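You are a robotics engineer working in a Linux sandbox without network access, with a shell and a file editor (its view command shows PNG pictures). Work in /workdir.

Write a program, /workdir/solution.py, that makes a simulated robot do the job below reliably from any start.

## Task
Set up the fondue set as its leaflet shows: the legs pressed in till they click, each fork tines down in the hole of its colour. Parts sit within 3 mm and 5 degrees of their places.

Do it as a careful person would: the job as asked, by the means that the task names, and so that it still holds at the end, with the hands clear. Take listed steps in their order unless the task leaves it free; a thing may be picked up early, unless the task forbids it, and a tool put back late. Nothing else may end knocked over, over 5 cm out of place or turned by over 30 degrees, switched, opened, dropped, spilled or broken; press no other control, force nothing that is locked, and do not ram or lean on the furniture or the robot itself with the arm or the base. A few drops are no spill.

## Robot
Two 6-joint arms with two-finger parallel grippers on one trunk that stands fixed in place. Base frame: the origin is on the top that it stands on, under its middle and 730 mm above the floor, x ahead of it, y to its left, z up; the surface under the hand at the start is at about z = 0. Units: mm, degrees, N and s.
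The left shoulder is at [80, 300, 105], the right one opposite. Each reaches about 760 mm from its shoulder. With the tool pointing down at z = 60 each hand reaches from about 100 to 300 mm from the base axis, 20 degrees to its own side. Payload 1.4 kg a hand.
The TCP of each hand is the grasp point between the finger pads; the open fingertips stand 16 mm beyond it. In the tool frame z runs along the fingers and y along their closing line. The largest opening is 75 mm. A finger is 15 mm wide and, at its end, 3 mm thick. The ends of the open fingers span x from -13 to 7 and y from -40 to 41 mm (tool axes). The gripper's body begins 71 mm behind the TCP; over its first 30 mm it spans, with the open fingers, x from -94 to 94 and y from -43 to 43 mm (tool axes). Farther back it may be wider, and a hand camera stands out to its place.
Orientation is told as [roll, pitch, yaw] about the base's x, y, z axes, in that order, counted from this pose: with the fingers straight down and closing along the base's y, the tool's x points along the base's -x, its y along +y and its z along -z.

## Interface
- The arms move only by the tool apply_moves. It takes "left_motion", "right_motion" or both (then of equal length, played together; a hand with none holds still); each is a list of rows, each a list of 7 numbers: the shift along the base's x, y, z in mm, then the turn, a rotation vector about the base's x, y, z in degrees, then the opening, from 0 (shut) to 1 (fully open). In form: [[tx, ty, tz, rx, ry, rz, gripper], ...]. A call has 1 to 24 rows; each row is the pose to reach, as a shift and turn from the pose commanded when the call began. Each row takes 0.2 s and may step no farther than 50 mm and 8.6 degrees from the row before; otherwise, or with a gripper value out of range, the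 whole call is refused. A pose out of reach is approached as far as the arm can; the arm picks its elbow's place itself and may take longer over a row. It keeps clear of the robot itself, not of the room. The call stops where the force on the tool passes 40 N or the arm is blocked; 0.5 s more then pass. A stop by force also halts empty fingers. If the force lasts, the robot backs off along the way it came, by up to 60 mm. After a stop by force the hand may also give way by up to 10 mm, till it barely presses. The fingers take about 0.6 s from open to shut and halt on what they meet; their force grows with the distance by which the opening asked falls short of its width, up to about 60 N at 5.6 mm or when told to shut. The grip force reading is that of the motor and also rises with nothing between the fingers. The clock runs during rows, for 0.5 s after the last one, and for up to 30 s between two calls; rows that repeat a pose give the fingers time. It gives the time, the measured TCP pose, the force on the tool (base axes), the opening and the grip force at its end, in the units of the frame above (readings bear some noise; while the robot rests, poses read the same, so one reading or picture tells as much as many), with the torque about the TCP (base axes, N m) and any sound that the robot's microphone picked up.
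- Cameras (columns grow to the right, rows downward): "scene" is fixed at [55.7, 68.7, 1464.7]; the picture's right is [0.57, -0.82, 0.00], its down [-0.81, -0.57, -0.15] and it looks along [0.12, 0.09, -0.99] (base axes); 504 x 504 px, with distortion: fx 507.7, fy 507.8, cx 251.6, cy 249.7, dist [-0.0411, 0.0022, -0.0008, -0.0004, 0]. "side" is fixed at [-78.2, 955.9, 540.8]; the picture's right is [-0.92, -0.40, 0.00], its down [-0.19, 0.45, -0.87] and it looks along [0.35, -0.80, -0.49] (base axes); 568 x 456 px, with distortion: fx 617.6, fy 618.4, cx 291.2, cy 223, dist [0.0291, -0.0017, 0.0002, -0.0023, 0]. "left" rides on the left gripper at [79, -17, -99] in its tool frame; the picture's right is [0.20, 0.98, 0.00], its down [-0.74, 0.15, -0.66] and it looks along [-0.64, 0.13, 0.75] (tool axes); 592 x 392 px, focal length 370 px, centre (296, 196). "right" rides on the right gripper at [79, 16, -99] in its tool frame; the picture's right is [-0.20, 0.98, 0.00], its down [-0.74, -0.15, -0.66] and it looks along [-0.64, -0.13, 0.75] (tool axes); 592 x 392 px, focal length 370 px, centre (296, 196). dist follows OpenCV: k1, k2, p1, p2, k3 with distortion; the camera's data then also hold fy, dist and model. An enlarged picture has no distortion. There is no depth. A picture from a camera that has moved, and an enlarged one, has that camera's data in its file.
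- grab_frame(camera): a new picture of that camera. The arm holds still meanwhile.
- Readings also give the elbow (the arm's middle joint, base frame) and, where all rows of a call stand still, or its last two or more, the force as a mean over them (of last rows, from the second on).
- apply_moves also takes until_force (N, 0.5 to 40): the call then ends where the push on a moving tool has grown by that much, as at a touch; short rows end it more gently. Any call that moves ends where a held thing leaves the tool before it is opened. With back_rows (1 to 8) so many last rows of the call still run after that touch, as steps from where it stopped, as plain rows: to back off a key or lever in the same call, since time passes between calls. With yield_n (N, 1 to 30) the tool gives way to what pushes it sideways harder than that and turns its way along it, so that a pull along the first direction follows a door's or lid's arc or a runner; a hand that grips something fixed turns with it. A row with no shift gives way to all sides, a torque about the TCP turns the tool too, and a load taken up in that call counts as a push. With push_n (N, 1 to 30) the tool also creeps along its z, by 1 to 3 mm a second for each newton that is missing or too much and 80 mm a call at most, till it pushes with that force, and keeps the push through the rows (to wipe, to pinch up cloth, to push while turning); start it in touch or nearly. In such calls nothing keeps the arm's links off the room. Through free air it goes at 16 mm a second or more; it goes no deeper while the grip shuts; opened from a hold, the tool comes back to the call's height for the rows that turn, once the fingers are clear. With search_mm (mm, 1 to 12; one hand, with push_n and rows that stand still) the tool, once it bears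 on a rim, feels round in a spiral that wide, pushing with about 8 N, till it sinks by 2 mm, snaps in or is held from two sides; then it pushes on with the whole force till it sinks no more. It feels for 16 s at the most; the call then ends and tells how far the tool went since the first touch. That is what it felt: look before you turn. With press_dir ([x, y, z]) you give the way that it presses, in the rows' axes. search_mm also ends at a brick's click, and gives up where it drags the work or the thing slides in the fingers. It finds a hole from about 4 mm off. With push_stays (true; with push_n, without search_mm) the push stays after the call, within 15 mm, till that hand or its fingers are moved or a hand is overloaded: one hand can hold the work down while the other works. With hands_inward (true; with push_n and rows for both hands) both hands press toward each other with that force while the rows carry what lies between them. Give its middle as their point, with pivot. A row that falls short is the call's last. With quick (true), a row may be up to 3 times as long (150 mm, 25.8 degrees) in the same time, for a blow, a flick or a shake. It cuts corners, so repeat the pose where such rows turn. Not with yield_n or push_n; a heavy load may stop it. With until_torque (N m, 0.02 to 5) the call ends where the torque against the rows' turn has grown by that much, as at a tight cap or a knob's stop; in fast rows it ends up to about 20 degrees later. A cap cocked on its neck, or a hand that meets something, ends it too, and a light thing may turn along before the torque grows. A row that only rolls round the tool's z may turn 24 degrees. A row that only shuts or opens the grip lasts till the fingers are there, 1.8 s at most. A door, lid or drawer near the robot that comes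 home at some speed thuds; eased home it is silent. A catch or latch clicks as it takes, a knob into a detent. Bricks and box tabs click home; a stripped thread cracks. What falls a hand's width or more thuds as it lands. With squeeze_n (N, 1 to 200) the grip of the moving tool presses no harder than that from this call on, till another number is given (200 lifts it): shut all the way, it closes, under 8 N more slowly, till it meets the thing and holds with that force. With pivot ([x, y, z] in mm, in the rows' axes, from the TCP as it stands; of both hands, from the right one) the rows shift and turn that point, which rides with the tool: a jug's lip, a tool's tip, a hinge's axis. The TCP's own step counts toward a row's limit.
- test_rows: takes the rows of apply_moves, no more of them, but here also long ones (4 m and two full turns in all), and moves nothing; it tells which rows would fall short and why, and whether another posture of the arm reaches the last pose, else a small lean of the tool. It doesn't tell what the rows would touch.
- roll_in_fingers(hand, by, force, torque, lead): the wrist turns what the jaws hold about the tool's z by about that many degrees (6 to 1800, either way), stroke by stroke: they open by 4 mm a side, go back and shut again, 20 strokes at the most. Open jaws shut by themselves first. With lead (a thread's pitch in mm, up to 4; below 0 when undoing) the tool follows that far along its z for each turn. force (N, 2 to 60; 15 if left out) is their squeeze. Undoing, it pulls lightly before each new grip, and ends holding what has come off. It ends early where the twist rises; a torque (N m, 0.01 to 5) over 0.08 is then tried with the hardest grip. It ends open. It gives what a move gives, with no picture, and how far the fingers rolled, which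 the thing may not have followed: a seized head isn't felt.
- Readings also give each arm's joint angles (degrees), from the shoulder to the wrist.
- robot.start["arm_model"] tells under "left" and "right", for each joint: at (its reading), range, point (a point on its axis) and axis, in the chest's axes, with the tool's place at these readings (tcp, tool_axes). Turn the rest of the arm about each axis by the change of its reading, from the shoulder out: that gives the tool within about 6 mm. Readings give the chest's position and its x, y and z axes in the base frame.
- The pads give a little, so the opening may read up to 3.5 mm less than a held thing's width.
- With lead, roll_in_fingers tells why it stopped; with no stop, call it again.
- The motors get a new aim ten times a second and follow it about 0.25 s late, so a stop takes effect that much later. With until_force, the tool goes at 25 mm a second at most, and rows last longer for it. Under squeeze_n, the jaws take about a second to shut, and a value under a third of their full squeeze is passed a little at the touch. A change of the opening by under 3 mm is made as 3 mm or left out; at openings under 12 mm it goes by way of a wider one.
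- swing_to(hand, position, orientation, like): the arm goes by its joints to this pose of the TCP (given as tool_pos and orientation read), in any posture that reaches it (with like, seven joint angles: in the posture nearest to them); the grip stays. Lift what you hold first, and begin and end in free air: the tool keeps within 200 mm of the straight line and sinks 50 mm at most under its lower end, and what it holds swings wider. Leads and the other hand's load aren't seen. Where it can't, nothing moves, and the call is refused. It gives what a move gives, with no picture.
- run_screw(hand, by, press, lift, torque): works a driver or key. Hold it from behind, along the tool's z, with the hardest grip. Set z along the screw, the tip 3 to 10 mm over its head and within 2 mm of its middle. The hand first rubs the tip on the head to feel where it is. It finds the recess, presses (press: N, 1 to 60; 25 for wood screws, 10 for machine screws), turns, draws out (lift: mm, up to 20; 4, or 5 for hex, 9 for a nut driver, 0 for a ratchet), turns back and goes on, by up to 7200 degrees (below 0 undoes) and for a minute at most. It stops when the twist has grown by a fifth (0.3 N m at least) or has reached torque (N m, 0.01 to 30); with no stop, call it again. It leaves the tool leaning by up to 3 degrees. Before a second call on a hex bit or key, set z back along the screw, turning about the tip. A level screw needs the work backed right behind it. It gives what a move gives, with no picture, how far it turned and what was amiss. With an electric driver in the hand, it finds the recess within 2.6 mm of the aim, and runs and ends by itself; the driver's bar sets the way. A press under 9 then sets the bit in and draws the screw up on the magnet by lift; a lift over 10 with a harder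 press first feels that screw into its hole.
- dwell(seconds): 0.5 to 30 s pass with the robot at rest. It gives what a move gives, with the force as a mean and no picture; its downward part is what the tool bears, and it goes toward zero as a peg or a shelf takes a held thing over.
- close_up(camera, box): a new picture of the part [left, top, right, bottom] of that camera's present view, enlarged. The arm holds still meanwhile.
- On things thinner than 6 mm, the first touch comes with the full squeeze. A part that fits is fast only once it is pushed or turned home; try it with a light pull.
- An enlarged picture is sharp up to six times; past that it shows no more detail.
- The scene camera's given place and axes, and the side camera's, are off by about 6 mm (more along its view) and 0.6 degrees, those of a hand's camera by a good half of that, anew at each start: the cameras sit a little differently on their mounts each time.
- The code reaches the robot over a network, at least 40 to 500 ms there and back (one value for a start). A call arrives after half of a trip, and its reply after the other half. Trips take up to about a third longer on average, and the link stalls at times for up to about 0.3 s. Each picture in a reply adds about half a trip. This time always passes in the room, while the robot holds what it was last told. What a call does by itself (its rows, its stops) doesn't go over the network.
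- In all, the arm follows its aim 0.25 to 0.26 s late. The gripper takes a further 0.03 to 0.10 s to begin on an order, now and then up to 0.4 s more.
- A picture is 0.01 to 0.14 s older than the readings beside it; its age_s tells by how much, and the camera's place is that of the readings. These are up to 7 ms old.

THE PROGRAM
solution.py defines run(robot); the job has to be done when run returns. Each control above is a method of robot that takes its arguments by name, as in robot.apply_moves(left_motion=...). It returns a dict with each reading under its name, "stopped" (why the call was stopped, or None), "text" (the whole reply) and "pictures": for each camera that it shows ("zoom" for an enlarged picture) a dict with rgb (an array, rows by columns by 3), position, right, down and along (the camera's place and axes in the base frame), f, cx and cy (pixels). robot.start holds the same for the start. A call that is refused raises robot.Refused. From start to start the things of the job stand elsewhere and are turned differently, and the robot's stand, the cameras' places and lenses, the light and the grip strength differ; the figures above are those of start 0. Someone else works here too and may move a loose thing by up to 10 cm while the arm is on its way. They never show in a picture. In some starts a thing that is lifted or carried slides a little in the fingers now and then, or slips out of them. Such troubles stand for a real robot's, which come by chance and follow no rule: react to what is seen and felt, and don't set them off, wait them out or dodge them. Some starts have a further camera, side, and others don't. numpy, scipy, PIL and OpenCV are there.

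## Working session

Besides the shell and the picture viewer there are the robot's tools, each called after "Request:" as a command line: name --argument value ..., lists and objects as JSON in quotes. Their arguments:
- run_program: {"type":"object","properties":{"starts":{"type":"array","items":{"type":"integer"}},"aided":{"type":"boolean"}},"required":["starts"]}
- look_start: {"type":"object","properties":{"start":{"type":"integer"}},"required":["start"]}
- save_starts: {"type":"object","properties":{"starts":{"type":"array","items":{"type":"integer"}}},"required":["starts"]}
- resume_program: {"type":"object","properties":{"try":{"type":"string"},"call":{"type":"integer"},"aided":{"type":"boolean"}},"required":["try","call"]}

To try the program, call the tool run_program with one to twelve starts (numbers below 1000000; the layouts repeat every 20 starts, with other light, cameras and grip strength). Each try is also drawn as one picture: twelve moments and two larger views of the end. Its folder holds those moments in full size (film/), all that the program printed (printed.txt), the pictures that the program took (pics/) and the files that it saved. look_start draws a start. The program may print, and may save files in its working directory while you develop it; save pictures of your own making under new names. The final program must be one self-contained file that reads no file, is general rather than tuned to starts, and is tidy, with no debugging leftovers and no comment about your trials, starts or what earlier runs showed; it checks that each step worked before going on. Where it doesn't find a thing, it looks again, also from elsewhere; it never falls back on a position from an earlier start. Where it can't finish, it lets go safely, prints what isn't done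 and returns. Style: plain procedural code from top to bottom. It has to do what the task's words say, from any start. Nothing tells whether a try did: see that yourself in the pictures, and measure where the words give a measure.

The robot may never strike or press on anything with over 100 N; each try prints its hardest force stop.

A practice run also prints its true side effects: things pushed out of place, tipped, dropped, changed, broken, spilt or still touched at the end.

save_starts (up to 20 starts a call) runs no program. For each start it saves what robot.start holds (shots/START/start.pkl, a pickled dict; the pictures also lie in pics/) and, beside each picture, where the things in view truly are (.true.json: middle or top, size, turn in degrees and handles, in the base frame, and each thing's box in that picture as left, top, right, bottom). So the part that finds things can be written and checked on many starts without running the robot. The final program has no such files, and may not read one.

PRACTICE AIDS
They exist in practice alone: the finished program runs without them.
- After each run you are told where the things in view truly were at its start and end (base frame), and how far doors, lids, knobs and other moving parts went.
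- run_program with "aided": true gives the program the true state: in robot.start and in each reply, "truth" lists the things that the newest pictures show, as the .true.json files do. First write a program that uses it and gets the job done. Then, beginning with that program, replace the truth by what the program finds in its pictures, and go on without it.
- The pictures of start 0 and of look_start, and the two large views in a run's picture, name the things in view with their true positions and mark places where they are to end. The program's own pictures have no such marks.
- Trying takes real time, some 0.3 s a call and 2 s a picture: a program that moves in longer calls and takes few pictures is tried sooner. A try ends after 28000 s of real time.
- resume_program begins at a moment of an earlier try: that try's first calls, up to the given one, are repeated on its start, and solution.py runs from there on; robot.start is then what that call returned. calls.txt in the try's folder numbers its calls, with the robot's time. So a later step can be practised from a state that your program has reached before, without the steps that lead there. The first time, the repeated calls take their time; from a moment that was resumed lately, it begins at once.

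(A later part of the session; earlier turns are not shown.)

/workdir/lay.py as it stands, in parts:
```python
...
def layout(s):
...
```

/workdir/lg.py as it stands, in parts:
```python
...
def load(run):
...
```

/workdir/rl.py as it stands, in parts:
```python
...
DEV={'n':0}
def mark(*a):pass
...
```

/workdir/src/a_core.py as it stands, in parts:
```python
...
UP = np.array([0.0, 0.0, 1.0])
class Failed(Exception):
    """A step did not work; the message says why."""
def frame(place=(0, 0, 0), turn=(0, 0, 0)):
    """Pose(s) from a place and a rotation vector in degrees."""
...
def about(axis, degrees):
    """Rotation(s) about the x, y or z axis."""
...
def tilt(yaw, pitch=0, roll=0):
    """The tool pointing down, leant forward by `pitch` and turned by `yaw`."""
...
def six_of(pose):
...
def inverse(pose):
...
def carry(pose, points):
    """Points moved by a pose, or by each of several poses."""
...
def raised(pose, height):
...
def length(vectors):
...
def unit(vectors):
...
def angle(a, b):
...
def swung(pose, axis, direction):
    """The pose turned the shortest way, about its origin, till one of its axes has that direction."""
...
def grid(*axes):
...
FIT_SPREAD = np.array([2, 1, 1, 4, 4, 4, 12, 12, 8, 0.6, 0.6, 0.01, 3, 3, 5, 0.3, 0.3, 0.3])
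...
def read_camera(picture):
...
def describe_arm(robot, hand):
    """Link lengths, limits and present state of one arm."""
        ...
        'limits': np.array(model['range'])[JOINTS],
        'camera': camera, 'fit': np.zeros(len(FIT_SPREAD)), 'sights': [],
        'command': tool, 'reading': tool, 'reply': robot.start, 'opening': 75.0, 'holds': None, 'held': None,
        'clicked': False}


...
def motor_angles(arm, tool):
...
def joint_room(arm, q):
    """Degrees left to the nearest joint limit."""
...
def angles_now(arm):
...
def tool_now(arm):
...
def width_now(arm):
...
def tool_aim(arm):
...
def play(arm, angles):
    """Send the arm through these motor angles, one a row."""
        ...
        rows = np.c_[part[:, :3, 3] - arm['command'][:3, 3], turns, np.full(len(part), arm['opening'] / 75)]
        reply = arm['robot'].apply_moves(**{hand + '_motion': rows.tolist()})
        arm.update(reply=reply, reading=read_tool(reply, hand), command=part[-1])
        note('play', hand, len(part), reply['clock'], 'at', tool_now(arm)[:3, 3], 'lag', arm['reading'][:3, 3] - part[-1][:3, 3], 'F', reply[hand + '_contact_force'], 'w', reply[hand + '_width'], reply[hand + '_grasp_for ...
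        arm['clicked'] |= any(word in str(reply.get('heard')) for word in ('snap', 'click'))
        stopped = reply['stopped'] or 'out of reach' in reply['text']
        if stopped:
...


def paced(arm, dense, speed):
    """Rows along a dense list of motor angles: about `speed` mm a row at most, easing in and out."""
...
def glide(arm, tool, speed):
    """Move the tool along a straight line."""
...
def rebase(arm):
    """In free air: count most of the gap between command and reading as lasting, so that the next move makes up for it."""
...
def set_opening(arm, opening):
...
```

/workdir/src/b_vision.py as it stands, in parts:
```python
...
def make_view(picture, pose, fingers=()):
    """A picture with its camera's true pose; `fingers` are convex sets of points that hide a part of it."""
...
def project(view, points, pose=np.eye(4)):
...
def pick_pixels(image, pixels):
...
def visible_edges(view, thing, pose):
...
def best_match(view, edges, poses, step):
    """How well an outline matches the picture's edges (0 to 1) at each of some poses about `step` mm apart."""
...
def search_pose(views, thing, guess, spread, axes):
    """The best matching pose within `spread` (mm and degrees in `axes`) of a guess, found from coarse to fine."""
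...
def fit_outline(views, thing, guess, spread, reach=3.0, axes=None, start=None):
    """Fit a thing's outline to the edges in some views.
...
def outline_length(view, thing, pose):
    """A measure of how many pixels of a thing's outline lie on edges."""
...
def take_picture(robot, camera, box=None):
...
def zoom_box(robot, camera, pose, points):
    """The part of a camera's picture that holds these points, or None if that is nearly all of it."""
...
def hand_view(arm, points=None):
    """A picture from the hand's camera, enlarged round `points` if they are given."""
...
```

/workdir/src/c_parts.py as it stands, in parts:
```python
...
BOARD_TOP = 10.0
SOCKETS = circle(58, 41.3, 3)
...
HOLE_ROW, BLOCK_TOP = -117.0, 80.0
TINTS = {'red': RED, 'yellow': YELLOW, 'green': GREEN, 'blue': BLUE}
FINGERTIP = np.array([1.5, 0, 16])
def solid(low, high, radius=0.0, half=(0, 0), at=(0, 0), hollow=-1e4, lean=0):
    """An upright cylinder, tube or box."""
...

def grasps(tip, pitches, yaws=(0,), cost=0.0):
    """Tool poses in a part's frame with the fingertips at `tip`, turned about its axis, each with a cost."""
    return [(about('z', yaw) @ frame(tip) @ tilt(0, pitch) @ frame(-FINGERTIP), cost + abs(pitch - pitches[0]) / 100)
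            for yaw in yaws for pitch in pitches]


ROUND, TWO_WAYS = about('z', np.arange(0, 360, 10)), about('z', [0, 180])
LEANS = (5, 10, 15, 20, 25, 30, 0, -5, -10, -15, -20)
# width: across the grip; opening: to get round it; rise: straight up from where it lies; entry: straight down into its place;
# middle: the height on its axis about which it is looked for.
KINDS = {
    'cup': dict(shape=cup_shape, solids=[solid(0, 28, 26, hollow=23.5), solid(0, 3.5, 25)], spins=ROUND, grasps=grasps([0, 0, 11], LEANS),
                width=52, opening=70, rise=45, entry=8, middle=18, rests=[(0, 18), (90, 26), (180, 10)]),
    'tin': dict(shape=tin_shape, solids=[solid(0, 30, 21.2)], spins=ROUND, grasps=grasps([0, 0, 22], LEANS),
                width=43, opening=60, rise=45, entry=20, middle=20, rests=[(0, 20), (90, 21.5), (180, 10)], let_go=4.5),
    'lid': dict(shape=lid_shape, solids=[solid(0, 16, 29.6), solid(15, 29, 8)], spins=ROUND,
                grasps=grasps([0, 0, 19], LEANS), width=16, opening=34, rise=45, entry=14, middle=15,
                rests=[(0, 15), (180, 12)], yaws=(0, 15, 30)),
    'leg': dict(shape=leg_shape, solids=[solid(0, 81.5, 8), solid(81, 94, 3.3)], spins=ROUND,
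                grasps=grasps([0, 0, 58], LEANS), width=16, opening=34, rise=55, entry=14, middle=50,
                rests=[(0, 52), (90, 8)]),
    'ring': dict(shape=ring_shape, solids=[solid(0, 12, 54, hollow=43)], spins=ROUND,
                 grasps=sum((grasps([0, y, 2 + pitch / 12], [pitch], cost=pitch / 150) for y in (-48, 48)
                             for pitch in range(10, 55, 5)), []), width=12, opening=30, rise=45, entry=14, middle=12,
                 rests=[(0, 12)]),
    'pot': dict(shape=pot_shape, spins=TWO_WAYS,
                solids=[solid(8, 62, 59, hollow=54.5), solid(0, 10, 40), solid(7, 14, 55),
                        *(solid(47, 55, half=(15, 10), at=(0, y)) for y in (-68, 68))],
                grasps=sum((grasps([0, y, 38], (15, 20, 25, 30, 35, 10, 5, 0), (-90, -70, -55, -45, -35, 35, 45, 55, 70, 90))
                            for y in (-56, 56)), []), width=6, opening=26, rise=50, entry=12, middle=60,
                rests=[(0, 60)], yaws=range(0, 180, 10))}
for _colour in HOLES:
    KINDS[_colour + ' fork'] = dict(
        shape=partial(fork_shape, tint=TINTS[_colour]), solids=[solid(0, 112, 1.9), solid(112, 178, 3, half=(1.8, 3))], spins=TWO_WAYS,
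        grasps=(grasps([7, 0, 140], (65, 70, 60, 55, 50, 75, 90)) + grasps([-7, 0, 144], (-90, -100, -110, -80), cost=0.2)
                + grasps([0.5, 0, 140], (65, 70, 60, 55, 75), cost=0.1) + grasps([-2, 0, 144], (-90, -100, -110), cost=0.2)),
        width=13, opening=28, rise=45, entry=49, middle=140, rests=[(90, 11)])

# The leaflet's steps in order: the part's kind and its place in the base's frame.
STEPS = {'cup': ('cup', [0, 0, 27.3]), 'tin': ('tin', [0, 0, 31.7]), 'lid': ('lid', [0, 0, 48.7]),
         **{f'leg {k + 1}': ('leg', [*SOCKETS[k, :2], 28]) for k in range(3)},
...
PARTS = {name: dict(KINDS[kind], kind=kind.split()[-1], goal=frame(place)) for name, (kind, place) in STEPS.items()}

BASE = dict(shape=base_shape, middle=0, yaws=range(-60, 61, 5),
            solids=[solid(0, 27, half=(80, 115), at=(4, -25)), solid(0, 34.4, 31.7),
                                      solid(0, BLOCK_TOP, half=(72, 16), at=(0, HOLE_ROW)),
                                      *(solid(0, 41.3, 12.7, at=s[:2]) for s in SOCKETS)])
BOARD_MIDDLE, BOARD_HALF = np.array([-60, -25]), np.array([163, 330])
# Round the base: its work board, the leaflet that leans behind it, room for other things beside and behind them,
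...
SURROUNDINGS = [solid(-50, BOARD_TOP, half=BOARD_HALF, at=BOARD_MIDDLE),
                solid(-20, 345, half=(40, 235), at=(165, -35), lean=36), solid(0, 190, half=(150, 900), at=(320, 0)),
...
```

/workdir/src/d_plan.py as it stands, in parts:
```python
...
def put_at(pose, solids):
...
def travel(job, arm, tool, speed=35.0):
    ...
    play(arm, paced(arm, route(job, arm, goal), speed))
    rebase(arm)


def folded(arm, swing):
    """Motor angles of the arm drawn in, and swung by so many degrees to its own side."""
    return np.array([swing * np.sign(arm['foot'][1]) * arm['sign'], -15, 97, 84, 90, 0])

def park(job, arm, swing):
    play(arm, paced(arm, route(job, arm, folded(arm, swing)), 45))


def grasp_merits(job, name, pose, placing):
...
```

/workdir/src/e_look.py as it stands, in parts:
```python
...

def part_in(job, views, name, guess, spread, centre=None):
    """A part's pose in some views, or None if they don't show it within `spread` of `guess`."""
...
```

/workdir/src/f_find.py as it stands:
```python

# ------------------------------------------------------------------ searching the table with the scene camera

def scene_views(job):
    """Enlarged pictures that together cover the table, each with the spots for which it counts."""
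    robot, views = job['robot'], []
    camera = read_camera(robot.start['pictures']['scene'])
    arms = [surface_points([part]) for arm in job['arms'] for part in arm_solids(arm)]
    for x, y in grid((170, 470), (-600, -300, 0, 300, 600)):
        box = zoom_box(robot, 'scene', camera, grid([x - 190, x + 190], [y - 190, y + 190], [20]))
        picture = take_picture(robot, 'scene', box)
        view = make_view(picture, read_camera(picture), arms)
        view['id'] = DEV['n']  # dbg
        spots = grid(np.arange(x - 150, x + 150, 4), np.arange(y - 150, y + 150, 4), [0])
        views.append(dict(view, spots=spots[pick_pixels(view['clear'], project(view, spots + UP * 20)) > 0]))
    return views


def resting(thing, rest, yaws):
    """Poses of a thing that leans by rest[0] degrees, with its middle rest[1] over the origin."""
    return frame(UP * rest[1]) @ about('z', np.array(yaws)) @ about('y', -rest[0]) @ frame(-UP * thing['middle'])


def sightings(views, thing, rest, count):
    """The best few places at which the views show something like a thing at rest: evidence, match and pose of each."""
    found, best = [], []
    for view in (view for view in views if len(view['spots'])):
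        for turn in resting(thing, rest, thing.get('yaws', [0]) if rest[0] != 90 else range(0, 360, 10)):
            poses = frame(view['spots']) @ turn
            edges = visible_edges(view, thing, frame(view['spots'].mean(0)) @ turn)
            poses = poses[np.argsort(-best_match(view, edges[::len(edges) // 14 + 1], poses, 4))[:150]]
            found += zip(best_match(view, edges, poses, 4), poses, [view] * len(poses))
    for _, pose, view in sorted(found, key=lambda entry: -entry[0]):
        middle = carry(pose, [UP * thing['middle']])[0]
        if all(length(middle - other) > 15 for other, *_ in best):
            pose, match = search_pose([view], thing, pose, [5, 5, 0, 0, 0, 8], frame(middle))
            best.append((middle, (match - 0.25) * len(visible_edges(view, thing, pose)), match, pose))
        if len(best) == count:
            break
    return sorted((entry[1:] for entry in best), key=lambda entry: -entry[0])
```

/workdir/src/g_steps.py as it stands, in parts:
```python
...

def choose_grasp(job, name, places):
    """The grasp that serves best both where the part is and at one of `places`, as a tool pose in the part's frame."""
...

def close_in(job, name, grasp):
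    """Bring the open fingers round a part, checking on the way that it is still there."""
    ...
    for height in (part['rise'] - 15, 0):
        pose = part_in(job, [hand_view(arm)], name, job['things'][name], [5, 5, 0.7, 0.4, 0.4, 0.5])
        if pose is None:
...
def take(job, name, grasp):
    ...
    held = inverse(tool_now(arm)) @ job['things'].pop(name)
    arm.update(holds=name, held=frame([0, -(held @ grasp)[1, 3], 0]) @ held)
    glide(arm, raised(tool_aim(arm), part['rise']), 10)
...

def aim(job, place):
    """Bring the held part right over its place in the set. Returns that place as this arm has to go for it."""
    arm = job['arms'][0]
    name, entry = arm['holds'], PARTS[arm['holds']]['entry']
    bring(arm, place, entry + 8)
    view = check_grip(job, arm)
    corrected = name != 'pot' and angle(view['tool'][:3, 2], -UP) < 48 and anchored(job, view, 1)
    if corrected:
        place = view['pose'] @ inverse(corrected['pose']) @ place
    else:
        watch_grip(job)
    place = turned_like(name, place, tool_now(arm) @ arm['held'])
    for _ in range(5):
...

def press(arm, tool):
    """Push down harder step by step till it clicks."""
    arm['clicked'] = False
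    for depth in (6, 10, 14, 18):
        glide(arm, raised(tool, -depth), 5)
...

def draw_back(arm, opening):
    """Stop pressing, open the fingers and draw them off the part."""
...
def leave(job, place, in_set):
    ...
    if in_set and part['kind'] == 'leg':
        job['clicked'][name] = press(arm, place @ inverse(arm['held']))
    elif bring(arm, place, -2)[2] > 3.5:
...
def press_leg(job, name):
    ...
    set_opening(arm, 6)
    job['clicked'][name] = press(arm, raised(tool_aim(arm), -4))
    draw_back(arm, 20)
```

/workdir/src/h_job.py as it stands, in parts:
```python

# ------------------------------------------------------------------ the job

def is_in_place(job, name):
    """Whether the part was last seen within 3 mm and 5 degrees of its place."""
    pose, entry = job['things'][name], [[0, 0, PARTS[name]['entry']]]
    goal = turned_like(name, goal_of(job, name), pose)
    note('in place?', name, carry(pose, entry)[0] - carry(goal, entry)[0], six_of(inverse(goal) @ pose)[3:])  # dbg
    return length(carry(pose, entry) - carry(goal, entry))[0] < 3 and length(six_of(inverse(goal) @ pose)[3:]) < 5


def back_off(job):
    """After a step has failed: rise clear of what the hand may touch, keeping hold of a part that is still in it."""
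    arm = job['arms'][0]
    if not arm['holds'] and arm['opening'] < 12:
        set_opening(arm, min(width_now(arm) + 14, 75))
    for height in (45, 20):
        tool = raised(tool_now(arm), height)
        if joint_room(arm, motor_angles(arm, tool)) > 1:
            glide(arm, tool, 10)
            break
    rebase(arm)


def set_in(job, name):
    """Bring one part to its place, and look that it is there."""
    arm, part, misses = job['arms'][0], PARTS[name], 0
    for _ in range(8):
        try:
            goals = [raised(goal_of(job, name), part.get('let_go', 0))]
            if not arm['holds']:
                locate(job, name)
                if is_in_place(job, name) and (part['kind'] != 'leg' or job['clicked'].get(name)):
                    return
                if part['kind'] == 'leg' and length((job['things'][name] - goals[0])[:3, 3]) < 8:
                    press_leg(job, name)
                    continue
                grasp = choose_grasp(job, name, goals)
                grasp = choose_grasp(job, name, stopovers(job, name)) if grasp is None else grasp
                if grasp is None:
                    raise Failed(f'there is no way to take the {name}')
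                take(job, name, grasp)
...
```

```bash
cd /workdir && cp -r src src_bak1 && python3 - <<'E'
import re
def sub(f,a,b,n=1):
    s=open('src/'+f).read(); assert s.count(a)>=1,(f,a); open('src/'+f,'w').write(s.replace(a,b) if n==0 else s.replace(a,b,n))
def cut(f,a,b,new):
    s=open('src/'+f).read(); i=s.index(a); j=s.index(b,i) if b else len(s); open('src/'+f,'w').write(s[:i]+new+s[j:])
# core
sub('a_core.py',"'camera': camera, 'fit': np.zeros(len(FIT_SPREAD)), 'sights': [],","'camera': camera, 'fit': np.zeros(len(FIT_SPREAD)),")
sub('a_core.py',"        'clicked': False}","        'slid': False, 'clicked': False}")
sub('a_core.py',"""        reply = arm['robot'].apply_moves(**{hand + '_motion': rows.tolist()})
""","""        try:
            reply = arm['robot'].apply_moves(**{hand + '_motion': rows.tolist()})
        except arm['robot'].Refused as why:
            raise Failed(f'a move was refused ({why})')
""")
# parts
cut('c_parts.py','def grasps(','# The leaflet\'s steps','''def grasps(tip, pitches, yaws=(0,), cost=0.0):
    """Tool poses in a part's frame with the fingertips at `tip`, turned about its axis, each with a cost."""
    return [(about('z', yaw) @ frame(tip) @ tilt(0, pitch) @ frame(-FINGERTIP), cost + abs(pitch - pitches[0]) / 100)
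            for yaw in yaws for pitch in pitches]


def side_grasps(height, beyond, pitches):
    """Grasps for a part that has fallen over, with the fingertips `beyond` its axis."""
    return [grasp for pitch in pitches for sign in (1, -1) for grasp in grasps([sign * beyond, 0, height], [sign * pitch], cost=1.5)]


ROUND, TWO_WAYS = about('z', np.arange(0, 360, 10)), about('z', [0, 180])
LEANS = (5, 10, 15, 20, 25, 30, 0, -5, -10, -15, -20)
# width: across the grip; opening: to get round it; rise: straight up from where it lies; entry: straight down into its place;
# middle: the height on its axis about which it is looked for; rests: the ways it can lie, as lean and the middle's height;
# stand: how far its stand raises it; let_go: how far over its place it is let go.
KINDS = {
    'cup': dict(shape=cup_shape, solids=[solid(0, 28, 26, hollow=23.5), solid(0, 3.5, 25)], spins=ROUND,
                grasps=grasps([0, 0, 11], LEANS) + side_grasps(14, 6, (40, 50, 130, 140)),
                width=52, opening=70, rise=45, entry=8, middle=18, rests=[(0, 18), (90, 26), (180, 10)]),
    'tin': dict(shape=tin_shape, solids=[solid(0, 30, 21.2)], spins=ROUND,
                grasps=grasps([0, 0, 22], LEANS) + grasps([0, 0, 26.5], (0, 5), cost=1) + side_grasps(15, 6, (40, 50, 130, 140)),
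                width=43, opening=60, rise=45, entry=20, middle=20, rests=[(0, 20), (90, 21.5), (180, 10)], let_go=4.5),
    'lid': dict(shape=lid_shape, solids=[solid(0, 16, 29.6), solid(15, 29, 8)], spins=ROUND, grasps=grasps([0, 0, 19], LEANS),
                width=16, opening=34, rise=45, entry=14, middle=15, rests=[(0, 15)], yaws=(0, 15, 30)),
    'leg': dict(shape=leg_shape, solids=[solid(0, 81.5, 8), solid(81, 94, 3.3)], spins=ROUND,
                grasps=grasps([0, 0, 58], LEANS) + side_grasps(60, 4, (50, 60, 70, 90)),
                width=16, opening=34, rise=55, entry=14, middle=50, rests=[(0, 50), (90, 8)], stand=2),
    'ring': dict(shape=ring_shape, solids=[solid(0, 12, 54, hollow=43)], spins=ROUND,
                 grasps=sum((grasps([0, y, 2 + pitch / 12], [pitch], cost=pitch / 150)
                             for y in (-48, 48) for pitch in range(10, 55, 5)), []),
                 width=12, opening=30, rise=45, entry=14, middle=12, rests=[(0, 12)]),
    'pot': dict(shape=pot_shape, spins=TWO_WAYS,
                solids=[solid(8, 62, 59, hollow=54.5), solid(0, 10, 40), solid(7, 14, 55),
                        *(solid(47, 55, half=(15, 10), at=(0, y)) for y in (-68, 68))],
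                grasps=sum((grasps([0, y, 38], (15, 20, 25, 30, 35, 10, 5, 0), (-90, -70, -55, -45, -35, 35, 45, 55, 70, 90))
                            for y in (-56, 56)), []),
                width=6, opening=26, rise=50, entry=12, middle=60, rests=[(0, 60)], yaws=range(0, 180, 10)),
    **{f'{colour} fork': dict(
        shape=partial(fork_shape, tint=tint), solids=[solid(0, 112, 1.9), solid(112, 178, 3, half=(1.8, 3))], spins=TWO_WAYS,
        grasps=(grasps([7, 0, 140], (65, 70, 60, 55, 50, 75, 90)) + grasps([-7, 0, 144], (-90, -100, -110, -80), cost=0.2)
                + grasps([1, 0, 140], (65, 70, 60, 55, 75), cost=0.1) + grasps([-2, 0, 144], (-90, -100, -110), cost=0.2)),
        width=13, opening=28, rise=45, entry=49, middle=140, rests=[(90, 5)], stand=12, hue=unit(tint - tint.mean()))
       for colour, tint in TINTS.items()}}

''')
cut('c_parts.py','BASE = dict','BOARD_MIDDLE','''BASE = dict(shape=base_shape, middle=0, yaws=range(-60, 61, 5),
            solids=[solid(0, 27, half=(80, 115), at=(4, -25)), solid(0, 34.4, 31.7),
                    solid(0, BLOCK_TOP, half=(72, 16), at=(0, HOLE_ROW)), *(solid(0, 41.3, 12.7, at=s[:2]) for s in SOCKETS)])
''')
# plan
sub('d_plan.py',"""def park(job, arm, swing):
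    play(arm, paced(arm, route(job, arm, folded(arm, swing)), 45))
""","""def park(job, arm, swing):
    if np.abs(angles_now(arm) - folded(arm, swing)).max() > 3:
        play(arm, paced(arm, route(job, arm, folded(arm, swing)), 45))
""")
# look
cut('e_look.py','def part_in(',None,'''def part_in(job, views, name, guess, spread, axes=None):
    """A part's pose in some views, or None if they don't show it within `spread` of `guess`."""
    views, part = [behind(job, view, name) for view in views], PARTS[name]
    axes = frame(middle_of(name, guess)) if axes is None else axes
    pose, match = search_pose(views, part, guess, spread, axes)
    pose, quality, _ = fit_outline(views, part, guess, np.array(spread) / 2, 1.5, axes, pose)
    note('part', name, len(views), match, quality, six_of(inverse(axes) @ pose @ inverse(guess) @ axes), pose[:3, 3])  # dbg
    return pose if match > 0.33 else None


def levelled(name, pose):
    """The pose without a tilt that is too small to be told from none."""
    axis, middle = np.abs(pose[2, :3]).argmax(), frame(UP * PARTS[name]['middle'])
    upright = UP * np.sign(pose[2, axis])
    return swung(pose @ middle, axis, upright) @ inverse(middle) if angle(pose[:3, axis], upright) < 4.5 else pose


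def inspect(job, name):
    """Look at a part from two sides and note its pose, or forget it if it isn't there. Returns whether it is."""
    arm, kind, guess, views = job['arms'][0], PARTS[name]['kind'], job['things'][name], []
    distances = (230, 270, 320) if kind in ('pot', 'ring', 'fork') else (170, 210, 270)
    for tool in two_viewpoints(job, arm, middle_of(name, guess), distances, 22, name):
        travel(job, arm, tool)
        view = hand_view(arm)
        views.append(length((guess - goal_of(job, name))[:3, 3]) < 20 and anchored(job, view, 1) or view)
    lean = 18 if kind in ('cup', 'tin', 'lid') else 6
    turn = {'lid': 23, 'pot': 8}.get(kind, 8 * (abs(guess[2, 2]) < 0.7))
    for spread in ([12, 12, 10, lean, lean, turn], [22, 22, 18, 22, 22, turn * 2]):
        pose = part_in(job, views, name, guess, spread)
        if pose is not None:
            job['things'][name] = levelled(name, pose)
            break
    else:
        del job['things'][name]
    mark('inspect', (name, [(v['id'], v['pose'], v['tool']) for v in views], guess, pose))  # dbg
    return pose is not None


def check_grip(job, arm, fresh=False):
    """Look where a freshly taken part sits in the fingers, or whether it has slid since. Returns the view."""
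    name, view = arm['holds'], hand_view(arm)
    part, tool, views = PARTS[name], view['tool'], [behind(job, view, name)]
    guess = tool @ arm['held']
    near, _, _ = fit_outline(views, part, guess, [2.5, 0.4, 2.5, 0.7, 1, 0.7], 2.5, tool)
    start, match = search_pose(views, part, guess, [9, 0.7, 12, 2, 14, 2], tool)
    far, _, _ = fit_outline(views, part, guess, [5, 0.5, 6, 1.2, 7, 1.2], 1.5, tool, start)
    gain = outline_length(views[0], part, far) / outline_length(views[0], part, near)
    moved = length((near - guess)[:3, 3])
    note('held', name, 'near', six_of(inverse(tool) @ near @ inverse(arm['held'])), 'gain', gain, match, six_of(inverse(tool) @ far @ inverse(arm['held'])))  # dbg
    if gain > 1.12 and length((far - near)[:3, 3]) > 1.5:
        arm.update(held=inverse(tool) @ far, slid=True)
    elif fresh or moved > 2 and outline_length(views[0], part, near) > 1.12 * outline_length(views[0], part, guess):
        arm.update(held=inverse(tool) @ near, slid=not fresh)
    return view


def watch_grip(job):
    """Look with the other hand, from two sides, how the held part stands to the base. Returns whether that worked."""
    (arm, helper), views = job['arms'], []
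    name, believed = arm['holds'], tool_now(arm) @ arm['held']
    foot, is_fork = believed[:3, 3], PARTS[name]['kind'] == 'fork'
    block = carry(job['base'], grid([-75, 75], [HOLE_ROW - 20, HOLE_ROW + 20], [BLOCK_TOP]))
    try:
        for tool in two_viewpoints(job, helper, foot + UP * (8 if is_fork else 30), (220, 270, 330, 400), 25, name):
            travel(job, helper, tool)
            views.append(anchored(job, hand_view(helper, [*block, foot + UP * 110] if is_fork else None), 2))
    except Failed:
        return False
    pose = None if None in views else part_in(job, views, name, believed, [8, 3, 8, 2, 9, 2], tool_now(arm))
    if pose is not None:
        arm['held'] = inverse(tool_now(arm)) @ pose
    return pose is not None
''')
open('src/f_find.py','w').write('''

# ------------------------------------------------------------------ searching the table

def scene_views(robot, arms):
    """Enlarged pictures from the scene camera that together cover the table."""
    camera, views = read_camera(robot.start['pictures']['scene']), []
    hidden = [surface_points([part]) for arm in arms for part in arm_solids(arm)]
    for target in grid((170, 470), (-600, -300, 0, 300, 600), [20]):
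        picture = take_picture(robot, 'scene', zoom_box(robot, 'scene', camera, target + grid([-190, 190], [-190, 190], [0])))
        views.append(dict(make_view(picture, read_camera(picture), hidden), target=target))
        views[-1]['id'] = DEV['n']  # dbg
    return views


def table_spots(job, step):
    """Spots where a loose part may lie: on the table, the board or the base's plate."""
    spots, surroundings = grid(np.arange(20, 620, step), np.arange(-750, 750, step), [0]), put_at(job['board'], SURROUNDINGS)
    for top in (surroundings[0], *put_at(job['base'], BASE['solids'][:1])):
        spots[gaps_to([top], spots * [1, 1, 0] + UP * 5) < 0, 2] = top[-1]
    return spots[gaps_to(surroundings[1:], spots + UP * 30) > 0]


def resting(thing, rest, yaws):
    """Poses of a thing that leans by rest[0] degrees, with its middle rest[1] over the origin."""
    return frame(UP * rest[1]) @ about('z', np.array(yaws)) @ about('y', -rest[0]) @ frame(-UP * thing['middle'])


def likely_spots(view, spots, thing, height):
    """The spots near the view's target at which it could show the thing's middle."""
    spots = spots[np.abs(spots - view['target'])[:, :2].max(1) <= 150]
    pixels = project(view, spots + UP * height)
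    likely = pick_pixels(view['clear'], pixels) > 0
    if 'hue' in thing:
        colours = np.log(pick_pixels(view['rgb'], pixels) + 25)
        colours -= colours.mean(1, keepdims=True)
        likely &= colours @ thing['hue'] > np.maximum(0.12, 0.5 * length(colours))
    return spots[likely]


def sightings(views, spots, thing, rest):
    """The best few places at which the views show something like a thing at rest: the match and pose of each."""
    found, middles, best = [], [], []
    for view in views:
        near = likely_spots(view, spots, thing, rest[1])
        for turn in resting(thing, rest, range(0, 360, 8) if rest[0] == 90 else thing.get('yaws', [0])) if len(near) else []:
            poses, edges = frame(near) @ turn, visible_edges(view, thing, frame(near.mean(0)) @ turn)
            poses = poses[np.argsort(-best_match(view, edges[::len(edges) // 14 + 1], poses, 4))[:150]]
            found += zip(best_match(view, edges, poses, 4), poses, [view] * len(poses))
    for _, pose, view in sorted(found, key=lambda entry: -entry[0]):
        middle = carry(pose, [UP * thing['middle']])[0]
        if all(length(middle - other) > 15 for other in middles):
            middles.append(middle)
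            best.append(search_pose([view], thing, pose, [5, 5, 0, 0, 0, 8], frame(middle))[::-1])
        if len(best) == 6:
            break
    return best


def note_parts(job, views, leads, least):
    """Add what the views show to the `leads` for each missing part, and take up the best if it matches well enough."""
    for name, part in PARTS.items():
        if name in job['things']:
            continue
        spots, taken = table_spots(job, 4), set_solids(dict(job, stands=[])) + job['mistakes'].get(name, [])
        for rest in part['rests'] if name in job['seen'] else [np.add(part['rests'][0], (0, part.get('stand', 0)))]:
            leads[name] += sightings(views, spots[gaps_to(taken, spots + UP * rest[1]) > 3], part, rest)
        match, pose = max(leads[name], key=lambda lead: lead[0], default=(0, None))
        note('leads', name, least, ' '.join('%.2f%s%d' % (m, middle_of(name, p).round(), angle(p[:3, 2], UP)) for m, p in sorted(leads[name], key=lambda l: -l[0])[:3]))  # dbg
        if match > least * (0.75 if 'hue' in part else 1) and gaps_to(taken, middle_of(name, pose)[None])[0] > 3:
            job['things'][name] = pose
        elif match > least:
            leads[name] = []


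def search_by_hand(job, views, leads, names):
    """Look over the table with the hand's camera till these parts are found; first where the `views` are blind."""
    arm, spots = job['arms'][0], table_spots(job, 25)
    spots = spots[np.abs(length(spots - arm['foot']) - 280) < 200]
    near = length(spots[:, None] - spots) < 120
    unseen = 0.1 + np.all([pick_pixels(view['clear'], project(view, spots + UP * 20)) == 0 for view in views], 0)
    for least in np.linspace(0.58, 0.42, 9):
        if all(name in job['things'] for name in names):
            break
        best = (near @ unseen).argmax()
        target, unseen[near[best]] = spots[best], 0
        try:
            tools, q, eyes = viewpoints(job, arm, target, (330, 380), 50)
            travel(job, arm, tools[(angle(eyes - target, UP) + np.abs(q - angles_now(arm)).max(1) / 8).argmin()])
        except Failed:
            continue
        note_parts(job, [dict(hand_view(arm), target=target)], leads, least)


def search(job, name):
    """Look for a part that isn't where it was, with the arms out of the way and high over the board."""
    wary = dict(job, stands=job['stands'] + put_at(job['board'], [solid(0, 72, half=BOARD_HALF + 60, at=BOARD_MIDDLE)]))
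    for arm in job['arms']:
        park(wary, arm, 100)
    views, leads = scene_views(job['robot'], job['arms']), {name: [] for name in PARTS}
    note_parts(job, views, leads, 0.58)
    for arm in job['arms']:
        park(job, arm, 0)
    search_by_hand(job, views, leads, [name])


def locate(job, name):
    """Find out exactly where a part is."""
    park(job, job['arms'][1], 0)
    for searches in range(4):
        if name in job['things']:
            middle = middle_of(name, job['things'][name])
            if inspect(job, name):
                job['seen'].add(name)
                return
            job['seen'].add(name)
            if searches:
                job['mistakes'].setdefault(name, []).append(solid(0, 200, 15, at=middle[:2]))
        search(job, name)
    raise Failed(f"the {name} can't be found")


def survey(robot, arms):
    """Find the base and the parts, and calibrate both arms. The arm nearer to the base works, the other one watches."""
    for swing in (100, 50, 0):
        for arm in arms:
            way = [np.linspace(a, b, 25) for a, b in ((angles_now(arm), folded(arm, 0)), (folded(arm, 0), folded(arm, swing)))]
            play(arm, paced(arm, np.vstack(way), 45))
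        views = scene_views(robot, arms)
        spots = grid(np.arange(200, 620, 4), np.arange(-600, 600, 4), [0])
        match, base = max(sightings(views, spots, BASE, (0, 0)), key=lambda lead: lead[0])
        note('base at', match, six_of(base))  # dbg
        if match > 0.6:
            break
    else:
        raise Failed("the base can't be found")
    arms.sort(key=lambda arm: length(arm['foot'] - base[:3, 3]))
    job = dict(robot=robot, arms=arms, base=base, board=base, things={}, stands=[], seen=set(), mistakes={}, clicked=set())
    leads = {name: [] for name in PARTS}
    note_parts(job, views, leads, 0.58)
    for arm, count in zip(arms[::-1], (3, 8)):
        park(job, arms[1], 0)
        park(job, arm, 0)
        calibrate(job, arm, count)
    search_by_hand(job, views, leads, PARTS)
    job['stands'] = [solid(0, 32, 28, at=pose[:2, 3]) for name, pose in job['things'].items() if PARTS[name]['kind'] == 'leg']
    job['rests'] = [part for name, pose in job['things'].items() if PARTS[name]['kind'] == 'fork'
                    for part in put_at(pose, [solid(0, 178, 25)])]
    return job
''')
cut('g_steps.py','def choose_grasp(','def close_in(','''def leaving_merits(job, name, places):
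    """For each of the part's grasps, how well it serves at the best of some places."""
    return np.max([grasp_merits(job, name, place, True)[1].max(0) for place in places], 0)


def choose_grasp(job, name, places):
    """The grasp that serves best both where the part is and at one of `places`, as a tool pose in the part's frame."""
    tools, taking = grasp_merits(job, name, job['things'][name], False)
    leaving = leaving_merits(job, name, places)
    least = np.minimum(taking, leaving)
    value = np.where(least > 0, least + 0.3 * (taking + leaving) - [cost for _, cost in PARTS[name]['grasps']], -9)
    best = np.unravel_index(value.argmax(), value.shape)
    note('grasp', name, [int(b) for b in best], taking[best], leaving[best[1]])  # dbg
    return inverse(job['things'][name]) @ tools[best] if value[best] > -9 else None


def choose_place(job, name, places):
    """Which of `places`, and how turned, the hand reaches best with the part as it holds it."""
    arm, part = job['arms'][0], PARTS[name]
    places = (np.array(places)[:, None] @ part['spins']).reshape(-1, 4, 4)
    value = merit(arm, raised(places, 2.5) @ inverse(arm['held']), obstacles(job, arm), part['width'] + 8, part['entry'] + 20)
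    note('place', name, len(places), value.max(), six_of(places[value.argmax()]))  # dbg
    return places[value.argmax()] if value.max() > 0 else None


def stopovers(job, name, places):
    """Poses on free spots of the board from which one grasp brings the part to one of `places`."""
    part, spots, found = PARTS[name], table_spots(job, 20), []
    spots, leaving = spots[spots[:, 2] == BOARD_TOP], leaving_merits(job, name, places)
    for rest in part['rests']:
        for turn in resting(part, rest, range(0, 360, 20) if rest[0] == 90 else [0]):
            points = carry(frame(spots) @ turn, surface_points(part['solids']))
            inside = -gaps_to(put_at(job['board'], SURROUNDINGS[:1]), points * [1, 1, 0] - UP * 20).max(1)
            room = np.minimum(gaps_to(set_solids(job, name) + job['rests'], points, 45.0).min(1), inside * 2)
            for best in np.argsort(np.abs(length(spots - job['arms'][0]['foot']) - 280) / 8 - room)[:8:3]:
                pose = frame(spots[best]) @ turn
                if room[best] > 15 and np.minimum(grasp_merits(job, name, pose, False)[1], leaving).max() > 0.4:
                    found.append(pose)
    return found


def shortest_way(job, name, choose, least_stops=0):
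    """What `choose` picks for the part's place or else for a stopover on the way there, and the number of stopovers."""
    places = [raised(goal_of(job, name), PARTS[name].get('let_go', 0))]
    for stops in range(3):
        chosen = choose(job, name, places) if places and stops >= least_stops else None
        if chosen is not None:
            return chosen, stops
        places = places and stopovers(job, name, places)
    raise Failed(f'there is no way to bring the {name} to its place')


''')
sub('g_steps.py',"[5, 5, 0.7, 0.4, 0.4, 0.5])","[6, 6, 4, 0.4, 0.4, 0.5])")
sub('g_steps.py',"""    rebase(arm)
    check_grip(job, arm)


def turned_like""","""    rebase(arm)
    check_grip(job, arm, fresh=True)


def turned_like""")
sub('g_steps.py',"arm.update(holds=name, held=frame","arm.update(holds=name, slid=False, held=frame")
cut('g_steps.py','def aim(','    place = turned_like(name, place, tool_now','''def aim(job, place):
    """Bring the held part right over its place in the set. Returns that place as this arm has to go for it."""
    arm = job['arms'][0]
    name, entry = arm['holds'], PARTS[arm['holds']]['entry']
    bring(arm, place, entry + 8)
    view = check_grip(job, arm)
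    corrected = name != 'pot' and angle(view['tool'][:3, 2], -UP) < 48 and anchored(job, view, 1)
    watched = (arm['slid'] or not corrected) and watch_grip(job)
    if corrected and not watched:
        place = view['pose'] @ inverse(corrected['pose']) @ place
''')
cut('g_steps.py','def press(','def draw_back(','''def press(job, name, tool):
    """Push a leg down, harder step by step, till it clicks."""
    arm = job['arms'][0]
    for depth in (6, 10, 14, 18):
        glide(arm, raised(tool, -depth), 5)
        if arm['clicked']:
            job['clicked'].add(name)
            break


''')
sub('g_steps.py',"""        rebase(arm)
        if bring(arm, place, part['entry'] - 7)[2] > part['entry'] - 3.5:
""","""        rebase(arm)
        arm.update(slid=True, clicked=False)
        if bring(arm, place, part['entry'] - 7)[2] > part['entry'] - 3.5:
""")
sub('g_steps.py',"job['clicked'][name] = press(arm, place @ inverse(arm['held']))","press(job, name, place @ inverse(arm['held']))")
sub('g_steps.py',"""    job['clicked'][name] = press(arm, raised(tool_aim(arm), -4))""","""    arm['clicked'] = False
    press(job, name, raised(tool_aim(arm), -4))""")
open('src/h_job.py','w').write('''

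# ------------------------------------------------------------------ the job

def misfit(job, name):
    """How far the part was last seen from its place, in mm and in degrees."""
    pose, entry = job['things'][name], [[0, 0, PARTS[name]['entry']]]
    goal = turned_like(name, goal_of(job, name), pose)
    turn = length(six_of(inverse(goal) @ pose)[3:]) if name == 'pot' else angle(pose[:3, 2], goal[:3, 2])
    note('in place?', name, carry(pose, entry)[0] - carry(goal, entry)[0], six_of(inverse(goal) @ pose)[3:])  # dbg
    return length(carry(pose, entry) - carry(goal, entry))[0], turn


def back_off(job):
    """After a step has failed: rise clear of what the hand may touch, keeping hold of a part that is still in it."""
    arm = job['arms'][0]
    if not arm['holds'] and arm['opening'] < 12:
        set_opening(arm, min(width_now(arm) + 14, 75))
    for height in (45, 20):
        tool = raised(tool_now(arm), height)
        if joint_room(arm, motor_angles(arm, tool)) > 1:
            glide(arm, tool, 10)
            break
    rebase(arm)


def set_in(job, name):
    """Bring one part to its place, and look that it is there."""
    arm, failed, misses, presses = job['arms'][0], False, 0, 0
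    for _ in range(12):
        try:
            if failed:
                failed = False
                back_off(job)
            if not arm['holds']:
                locate(job, name)
                off, turn = misfit(job, name)
                if PARTS[name]['kind'] == 'leg' and off < 8 and turn < 15:
                    if name in job['clicked'] or presses > 1 and off < 2:
                        return
                    presses += 1
                    press_leg(job, name)
                    continue
                if off < 3 and turn < 5:
                    return
                take(job, name, shortest_way(job, name, choose_grasp)[0])
                misses = 0
            place, stops = shortest_way(job, name, choose_place, least_stops=misses // 3)
            misses += 1
            leave(job, place, in_set=stops == 0)
        except Failed as why:
            print(f'{name}: {why}')
            note('FAILED', name, why)  # dbg
            failed = True
    raise Failed(f"the {name} couldn't be set in its place")


def clear_hands(job):
    """Put down what the hand still holds, and draw both arms in."""
    arm = job['arms'][0]
    if arm['holds']:
        back_off(job)
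        leave(job, shortest_way(job, arm['holds'], choose_place, least_stops=1)[0], in_set=False)
    for arm in job['arms'][::-1]:
        park(job, arm, 0)


def run(robot):
    job, left = None, list(PARTS)
    try:
        job = survey(robot, [describe_arm(robot, hand) for hand in ('left', 'right')])
        DEV['job'] = job  # dbg
        for name in PARTS:
            set_in(job, name)
            left.remove(name)
            print('ok', name, DEV['n'], job['arms'][0]['reply']['clock'], end='; ')  # dbg
    except Failed as why:
        print(f'Stopped: {why}. Not done: {", ".join(left)}.')
    try:
        if job:
            clear_hands(job)
    except Failed as why:
        print(f"The hands couldn't be drawn clear: {why}.")
    if not left:
        print('The fondue set is set up.')
''')
E
cat > t8.py <<'E'
from t6 import *
import t6
def note(*a): print(*a)
import rl; rl.note=note
for run in sys.argv[1:]:
    views=old_views(run);T=layout(int(run.split('_')[1])%20);b=T['board'];print('==',run,b+[60,25])
    for v,t in zip(views,grid((210,510),(-450,-150,150,450),[20])): v['target']=t
    t=time.time();m,base=max(sightings(views,grid(np.arange(200,620,4),np.arange(-600,600,4),[0]),BASE,(0,0)),key=lambda l:l[0]);print(m,six_of(base),time.time()-t)
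    job=dict(base=base,board=base,things={},stands=[],seen=set(),mistakes={})
    t=time.time();note_parts(job,views,{n:[] for n in PARTS},0.58);print(time.time()-t,[n for n in PARTS if n not in job['things']])
E
python3 t8.py 12_14 12_1 11_3
```

```text
== 12_14 [430. 215.]
0.9375047086734195 [424.91 211.56   0.     0.     0.    -0.12] 12.682634592056274
leads cup 0.58 0.73[267. 280.  28.]0 0.46[419. 207.  45.]0 0.32[194. 115.  18.]0
leads tin 0.58 0.80[294. 197.  30.]0 0.31[418. 210.  47.]0 0.25[249. -94.  30.]0
leads lid 0.58 0.81[190. 116.  15.]0 0.29[423. 210.  42.]0 0.23[251. -50.  25.]0
leads leg 1 0.58 0.76[233. 374.  62.]0 0.70[237. 482.  62.]0 0.67[236. 433.  62.]0
leads leg 2 0.58 0.70[237. 482.  62.]0 0.67[236. 433.  62.]0 0.67[237. 381.  62.]0
leads leg 3 0.58 0.74[232. 472.  62.]0 0.67[236. 433.  62.]0 0.67[237. 381.  62.]0
leads ring 0.58 0.73[470. -56.  22.]0 0.43[456. -60.  22.]0 0.42[461. -49.  22.]0
leads pot 0.58 0.84[372. 430.  70.]0 0.08[377. 415.  70.]0 0.07[444. -52.  70.]0
leads red fork 0.58 0.55[523. 320.  27.]89 0.55[523. 291.  27.]89 0.55[523. 341.  27.]89
leads yellow fork 0.58 0.40[524. 165.  27.]89 0.38[524. 210.  27.]89 0.37[524. 179.  27.]89
leads green fork 0.58 0.49[ 259. -111.   27.]89 0.37[ 238. -111.   27.]89 0.30[ 345. -172.   17.]89
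leads blue fork 0.58 0.69[258. -28.  27.]89 0.50[248. -28.  27.]89 0.47[275. -28.  27.]89
36.4593563079834 ['yellow fork']
== 12_1 [ 430. -135.]
1.0022685875847406 [ 415.21 -127.11    0.      0.      0.     -0.33] 15.388203382492065
leads cup 0.58 0.63[278. -85.  28.]0 0.52[ 413. -127.   45.]0 0.23[216. 153.  28.]0
leads tin 0.58 0.35[283. -82.  30.]0 0.28[ 410. -123.   47.]0 0.25[ 233. -351.   30.]0
leads lid 0.58 0.29[ 415. -129.   42.]0 0.24[277. -87.  25.]0 0.18[ 236. -348.   25.]0
leads leg 1 0.58 0.88[222.  40.  62.]0 0.83[223.  91.  62.]0 0.82[223. 141.  62.]0
leads leg 2 0.58 0.83[223.  91.  62.]0 0.82[223. 141.  62.]0 0.57[ 453. -272.   62.]0
leads leg 3 0.58 0.82[223. 141.  62.]0 0.57[ 453. -272.   62.]0 0.55[ 433. -272.   62.]0
leads ring 0.58 0.81[ 457. -397.   22.]0 0.46[ 445. -397.   22.]0 0.45[390.  97.  22.]0
leads pot 0.58 0.84[386.  95.  70.]0 0.10[380. 103.  70.]0 0.10[364.  88.  70.]0
leads red fork 0.58 0.73[ 244. -410.   27.]89 0.50[ 380. -270.   44.]89 0.47[185. -73.  17.]89
leads yellow fork 0.58 0.61[ 244. -326.   27.]89 0.29[ 524. -111.   17.]89 0.27[ 523. -147.   17.]89
leads green fork 0.58 0.64[ 244. -452.   27.]89 0.27[ 206. -443.   27.]89 0.26[ 330. -513.   17.]89
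leads blue fork 0.58 0.73[ 243. -369.   27.]89 0.54[ 255. -368.   27.]89 0.50[ 225. -369.   27.]89
35.99535894393921 ['tin', 'lid']
== 11_3 [380. 315.]
1.0969999325017628 [379.79 321.61   0.     0.     0.     0.11] 14.938894033432007
leads cup 0.58 0.63[255. 410.  28.]0 0.46[385. 318.  45.]0 0.36[218. 332.  28.]0
leads tin 0.58 0.70[215. 334.  30.]0 0.33[256. 411.  30.]0 0.23[213.  95.  30.]0
leads lid 0.58 0.95[167. 220.  25.]0 0.30[379. 320.  42.]0 0.22[257. 410.  25.]0
leads leg 1 0.58 0.79[183. 487.  62.]0 0.77[182. 537.  62.]0 0.74[182. 588.  62.]0
leads leg 2 0.58 0.77[182. 537.  62.]0 0.74[182. 588.  62.]0 0.48[392.  60.  62.]0
leads leg 3 0.58 0.74[182. 588.  62.]0 0.48[392.  60.  62.]0 0.47[347. 175.  62.]0
leads ring 0.58 0.87[426.  51.  22.]0 0.49[383. 558.  22.]0 0.43[436.  58.  22.]0
leads pot 0.58 0.81[383. 555.  70.]0 0.10[395. 546.  70.]0 0.07[429.  59.  70.]0
leads red fork 0.58 0.35[152. 385.  17.]89 0.35[488. 120.  17.]89 0.34[489. 145.  17.]89
leads yellow fork 0.58 0.71[211. 120.  27.]89 0.29[489. 110.  17.]89 0.28[152. 453.  17.]89
leads green fork 0.58 0.67[211.  -6.  27.]89 0.52[199.  -6.  27.]89 0.47[223.  -6.  27.]89
leads blue fork 0.58 0.73[211.  78.  27.]89 0.58[200.  78.  27.]89 0.55[223.  78.  27.]89
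34.71633720397949 ['red fork']
```

```bash
cd /workdir && python3 - <<'E'
from t2 import *
out={c:[] for c in TINTS};frac={c:[] for c in TINTS}
for s in range(20):
    st=pickle.load(open(f'shots/{s}/start.pkl','rb'));p=st['pictures']['scene'];th=json.load(open(glob.glob(f'shots/{s}/pics/*scene*.true.json')[0]))['things'] if False else None
    job=true_job(s);v=make_view(p,read_camera(p));L=np.log(v['rgb']+25);D=L-cv2.GaussianBlur(L,(0,0),6)
    for c in TINTS:
        n=c+' fork';u=project(v,middle_of(n,job['things'][n])+grid(np.arange(-20,21,2),np.arange(-20,21,2),[0]));h=D@PARTS[n]['hue']
        out[c].append(pick_pixels(h,u).max());frac[c].append((h>0.17).mean()*100)
for c in TINTS: print(c,np.sort(out[c]).round(2),np.max(frac[c]).round(2))
E
```

```text
red [0.31 0.32 0.33 0.34 0.35 0.36 0.37 0.39 0.39 0.39 0.4  0.4  0.41 0.41 0.42 0.43 0.45 0.46 0.48 0.5 ] 0.46
yellow [0.2  0.23 0.3  0.35 0.36 0.37 0.38 0.39 0.42 0.43 0.44 0.45 0.45 0.47 0.49 0.5  0.52 0.52 0.53 0.55] 0.44
green [0.21 0.23 0.23 0.23 0.24 0.24 0.25 0.25 0.25 0.25 0.25 0.26 0.27 0.27 0.28 0.29 0.29 0.29 0.3  0.31] 0.19
blue [0.32 0.32 0.33 0.34 0.35 0.36 0.37 0.37 0.39 0.39 0.4  0.4  0.41 0.43 0.44 0.44 0.45 0.46 0.46 0.46] 0.36
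```

```bash
cd /workdir && cat > ed.py <<'E'
def sub(f,a,b,n=1):
    s=open('src/'+f).read(); assert s.count(a)>=1,(f,a); open('src/'+f,'w').write(s.replace(a,b) if n==0 else s.replace(a,b,n))
def cut(f,a,b,new):
    s=open('src/'+f).read(); i=s.index(a); j=s.index(b,i) if b else len(s); open('src/'+f,'w').write(s[:i]+new+s[j:])
E
python3 - <<'E'
from ed import *
cut('f_find.py',"        colours = np.log(pick","    return spots[likely]","""        hues = np.log(view['rgb'] + 25) @ thing['hue']
        likely &= pick_pixels(hues - cv2.GaussianBlur(hues, (0, 0), 18), pixels) > 0.15
""")
sub('f_find.py',"[5, 5, 0, 0, 0, 8]","[8, 8, 0, 0, 0, 8]")
sub('f_find.py',"if len(best) == 6:","if len(best) == 8:")
cut('f_find.py',"        spots, taken = table_spots(job, 4)","def search_by_hand(","""        spots, taken = table_spots(job, 4), set_solids(dict(job, stands=[]))[1:] + job['mistakes'].get(name, [])
        for rest in part['rests'] if name in job['seen'] else [np.add(part['rests'][0], (0, part.get('stand', 0)))]:
            leads[name] += sightings(views, spots[gaps_to(taken, spots + UP * rest[1]) > 11], part, rest)
        leads[name] = [lead for lead in leads[name] if gaps_to(taken, middle_of(name, lead[1])[None])[0] > 11]
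        match, pose = max(leads[name], key=lambda lead: lead[0], default=(0, None))
        note('leads', name, least, ' '.join('%.2f%s%d' % (m, middle_of(name, p).round(), angle(p[:3, 2], UP)) for m, p in sorted(leads[name], key=lambda l: -l[0])[:3]))  # dbg
        if match > least * (0.75 if 'hue' in part else 1):
            job['things'][name] = pose


""")
E
python3 t8.py 12_14 11_3 | grep -v "tin\|lid\|pot"
```

```text
== 12_14 [430. 215.]
0.9320361343383136 [424.55 211.48   0.     0.     0.     0.05] 15.364152908325195
leads cup 0.58 0.73[266. 280.  28.]0 0.36[187. 111.  18.]0 0.32[194. 115.  18.]0
leads leg 1 0.58 0.75[233. 374.  62.]0 0.73[233. 472.  62.]0 0.72[232. 422.  62.]0
leads leg 2 0.58 0.73[233. 472.  62.]0 0.72[232. 422.  62.]0 0.49[562. -30.  52.]0
leads leg 3 0.58 0.72[232. 422.  62.]0 0.49[562. -30.  52.]0 0.41[ 244. -122.   62.]0
leads ring 0.58 0.73[470. -56.  22.]0 0.45[459. -57.  22.]0 0.42[459. -54.  22.]0
leads red fork 0.58 0.62[258. -69.  27.]89 0.33[238.   4.  27.]89 0.33[ 240. -122.   27.]89
leads yellow fork 0.58 0.58[259.  14.  27.]89 0.42[530. 175.  17.]89 0.39[529. 250.  17.]89
leads green fork 0.58 0.49[ 259. -111.   27.]89 0.37[ 238. -111.   27.]89 0.30[ 345. -172.   17.]89
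leads blue fork 0.58 0.46[205. 459.  27.]89 0.45[205. 441.  27.]89 0.43[205. 417.  27.]89
33.82582139968872 []
== 11_3 [380. 315.]
1.0963603088257463 [379.64 321.71   0.     0.     0.     0.08] 13.583852052688599
leads cup 0.58 0.63[255. 410.  28.]0 0.36[218. 332.  28.]0 0.28[163. 219.  28.]0
leads leg 1 0.58 0.79[183. 487.  62.]0 0.76[182. 537.  62.]0 0.74[182. 588.  62.]0
leads leg 2 0.58 0.76[182. 537.  62.]0 0.74[182. 588.  62.]0 0.48[392.  60.  62.]0
leads leg 3 0.58 0.74[182. 588.  62.]0 0.48[392.  60.  62.]0 0.46[329. 176.  62.]0
leads ring 0.58 0.87[426.  51.  22.]0 0.49[383. 558.  22.]0 0.43[433.  59.  22.]0
leads red fork 0.58 0.77[211.  36.  27.]89 0.34[324. 108.  27.]89 0.34[324.   6.  27.]89
leads yellow fork 0.58 0.71[211. 120.  27.]89 0.53[204. 120.  27.]89 0.33[321.  16.  27.]89
leads green fork 0.58 0.66[211.  -6.  27.]89 0.52[204.  -6.  27.]89 0.50[220.  -6.  27.]89
leads blue fork 0.58 0.73[210.  78.  27.]89 0.58[199.  78.  27.]89 0.57[220.  78.  27.]89
32.89164972305298 []
```

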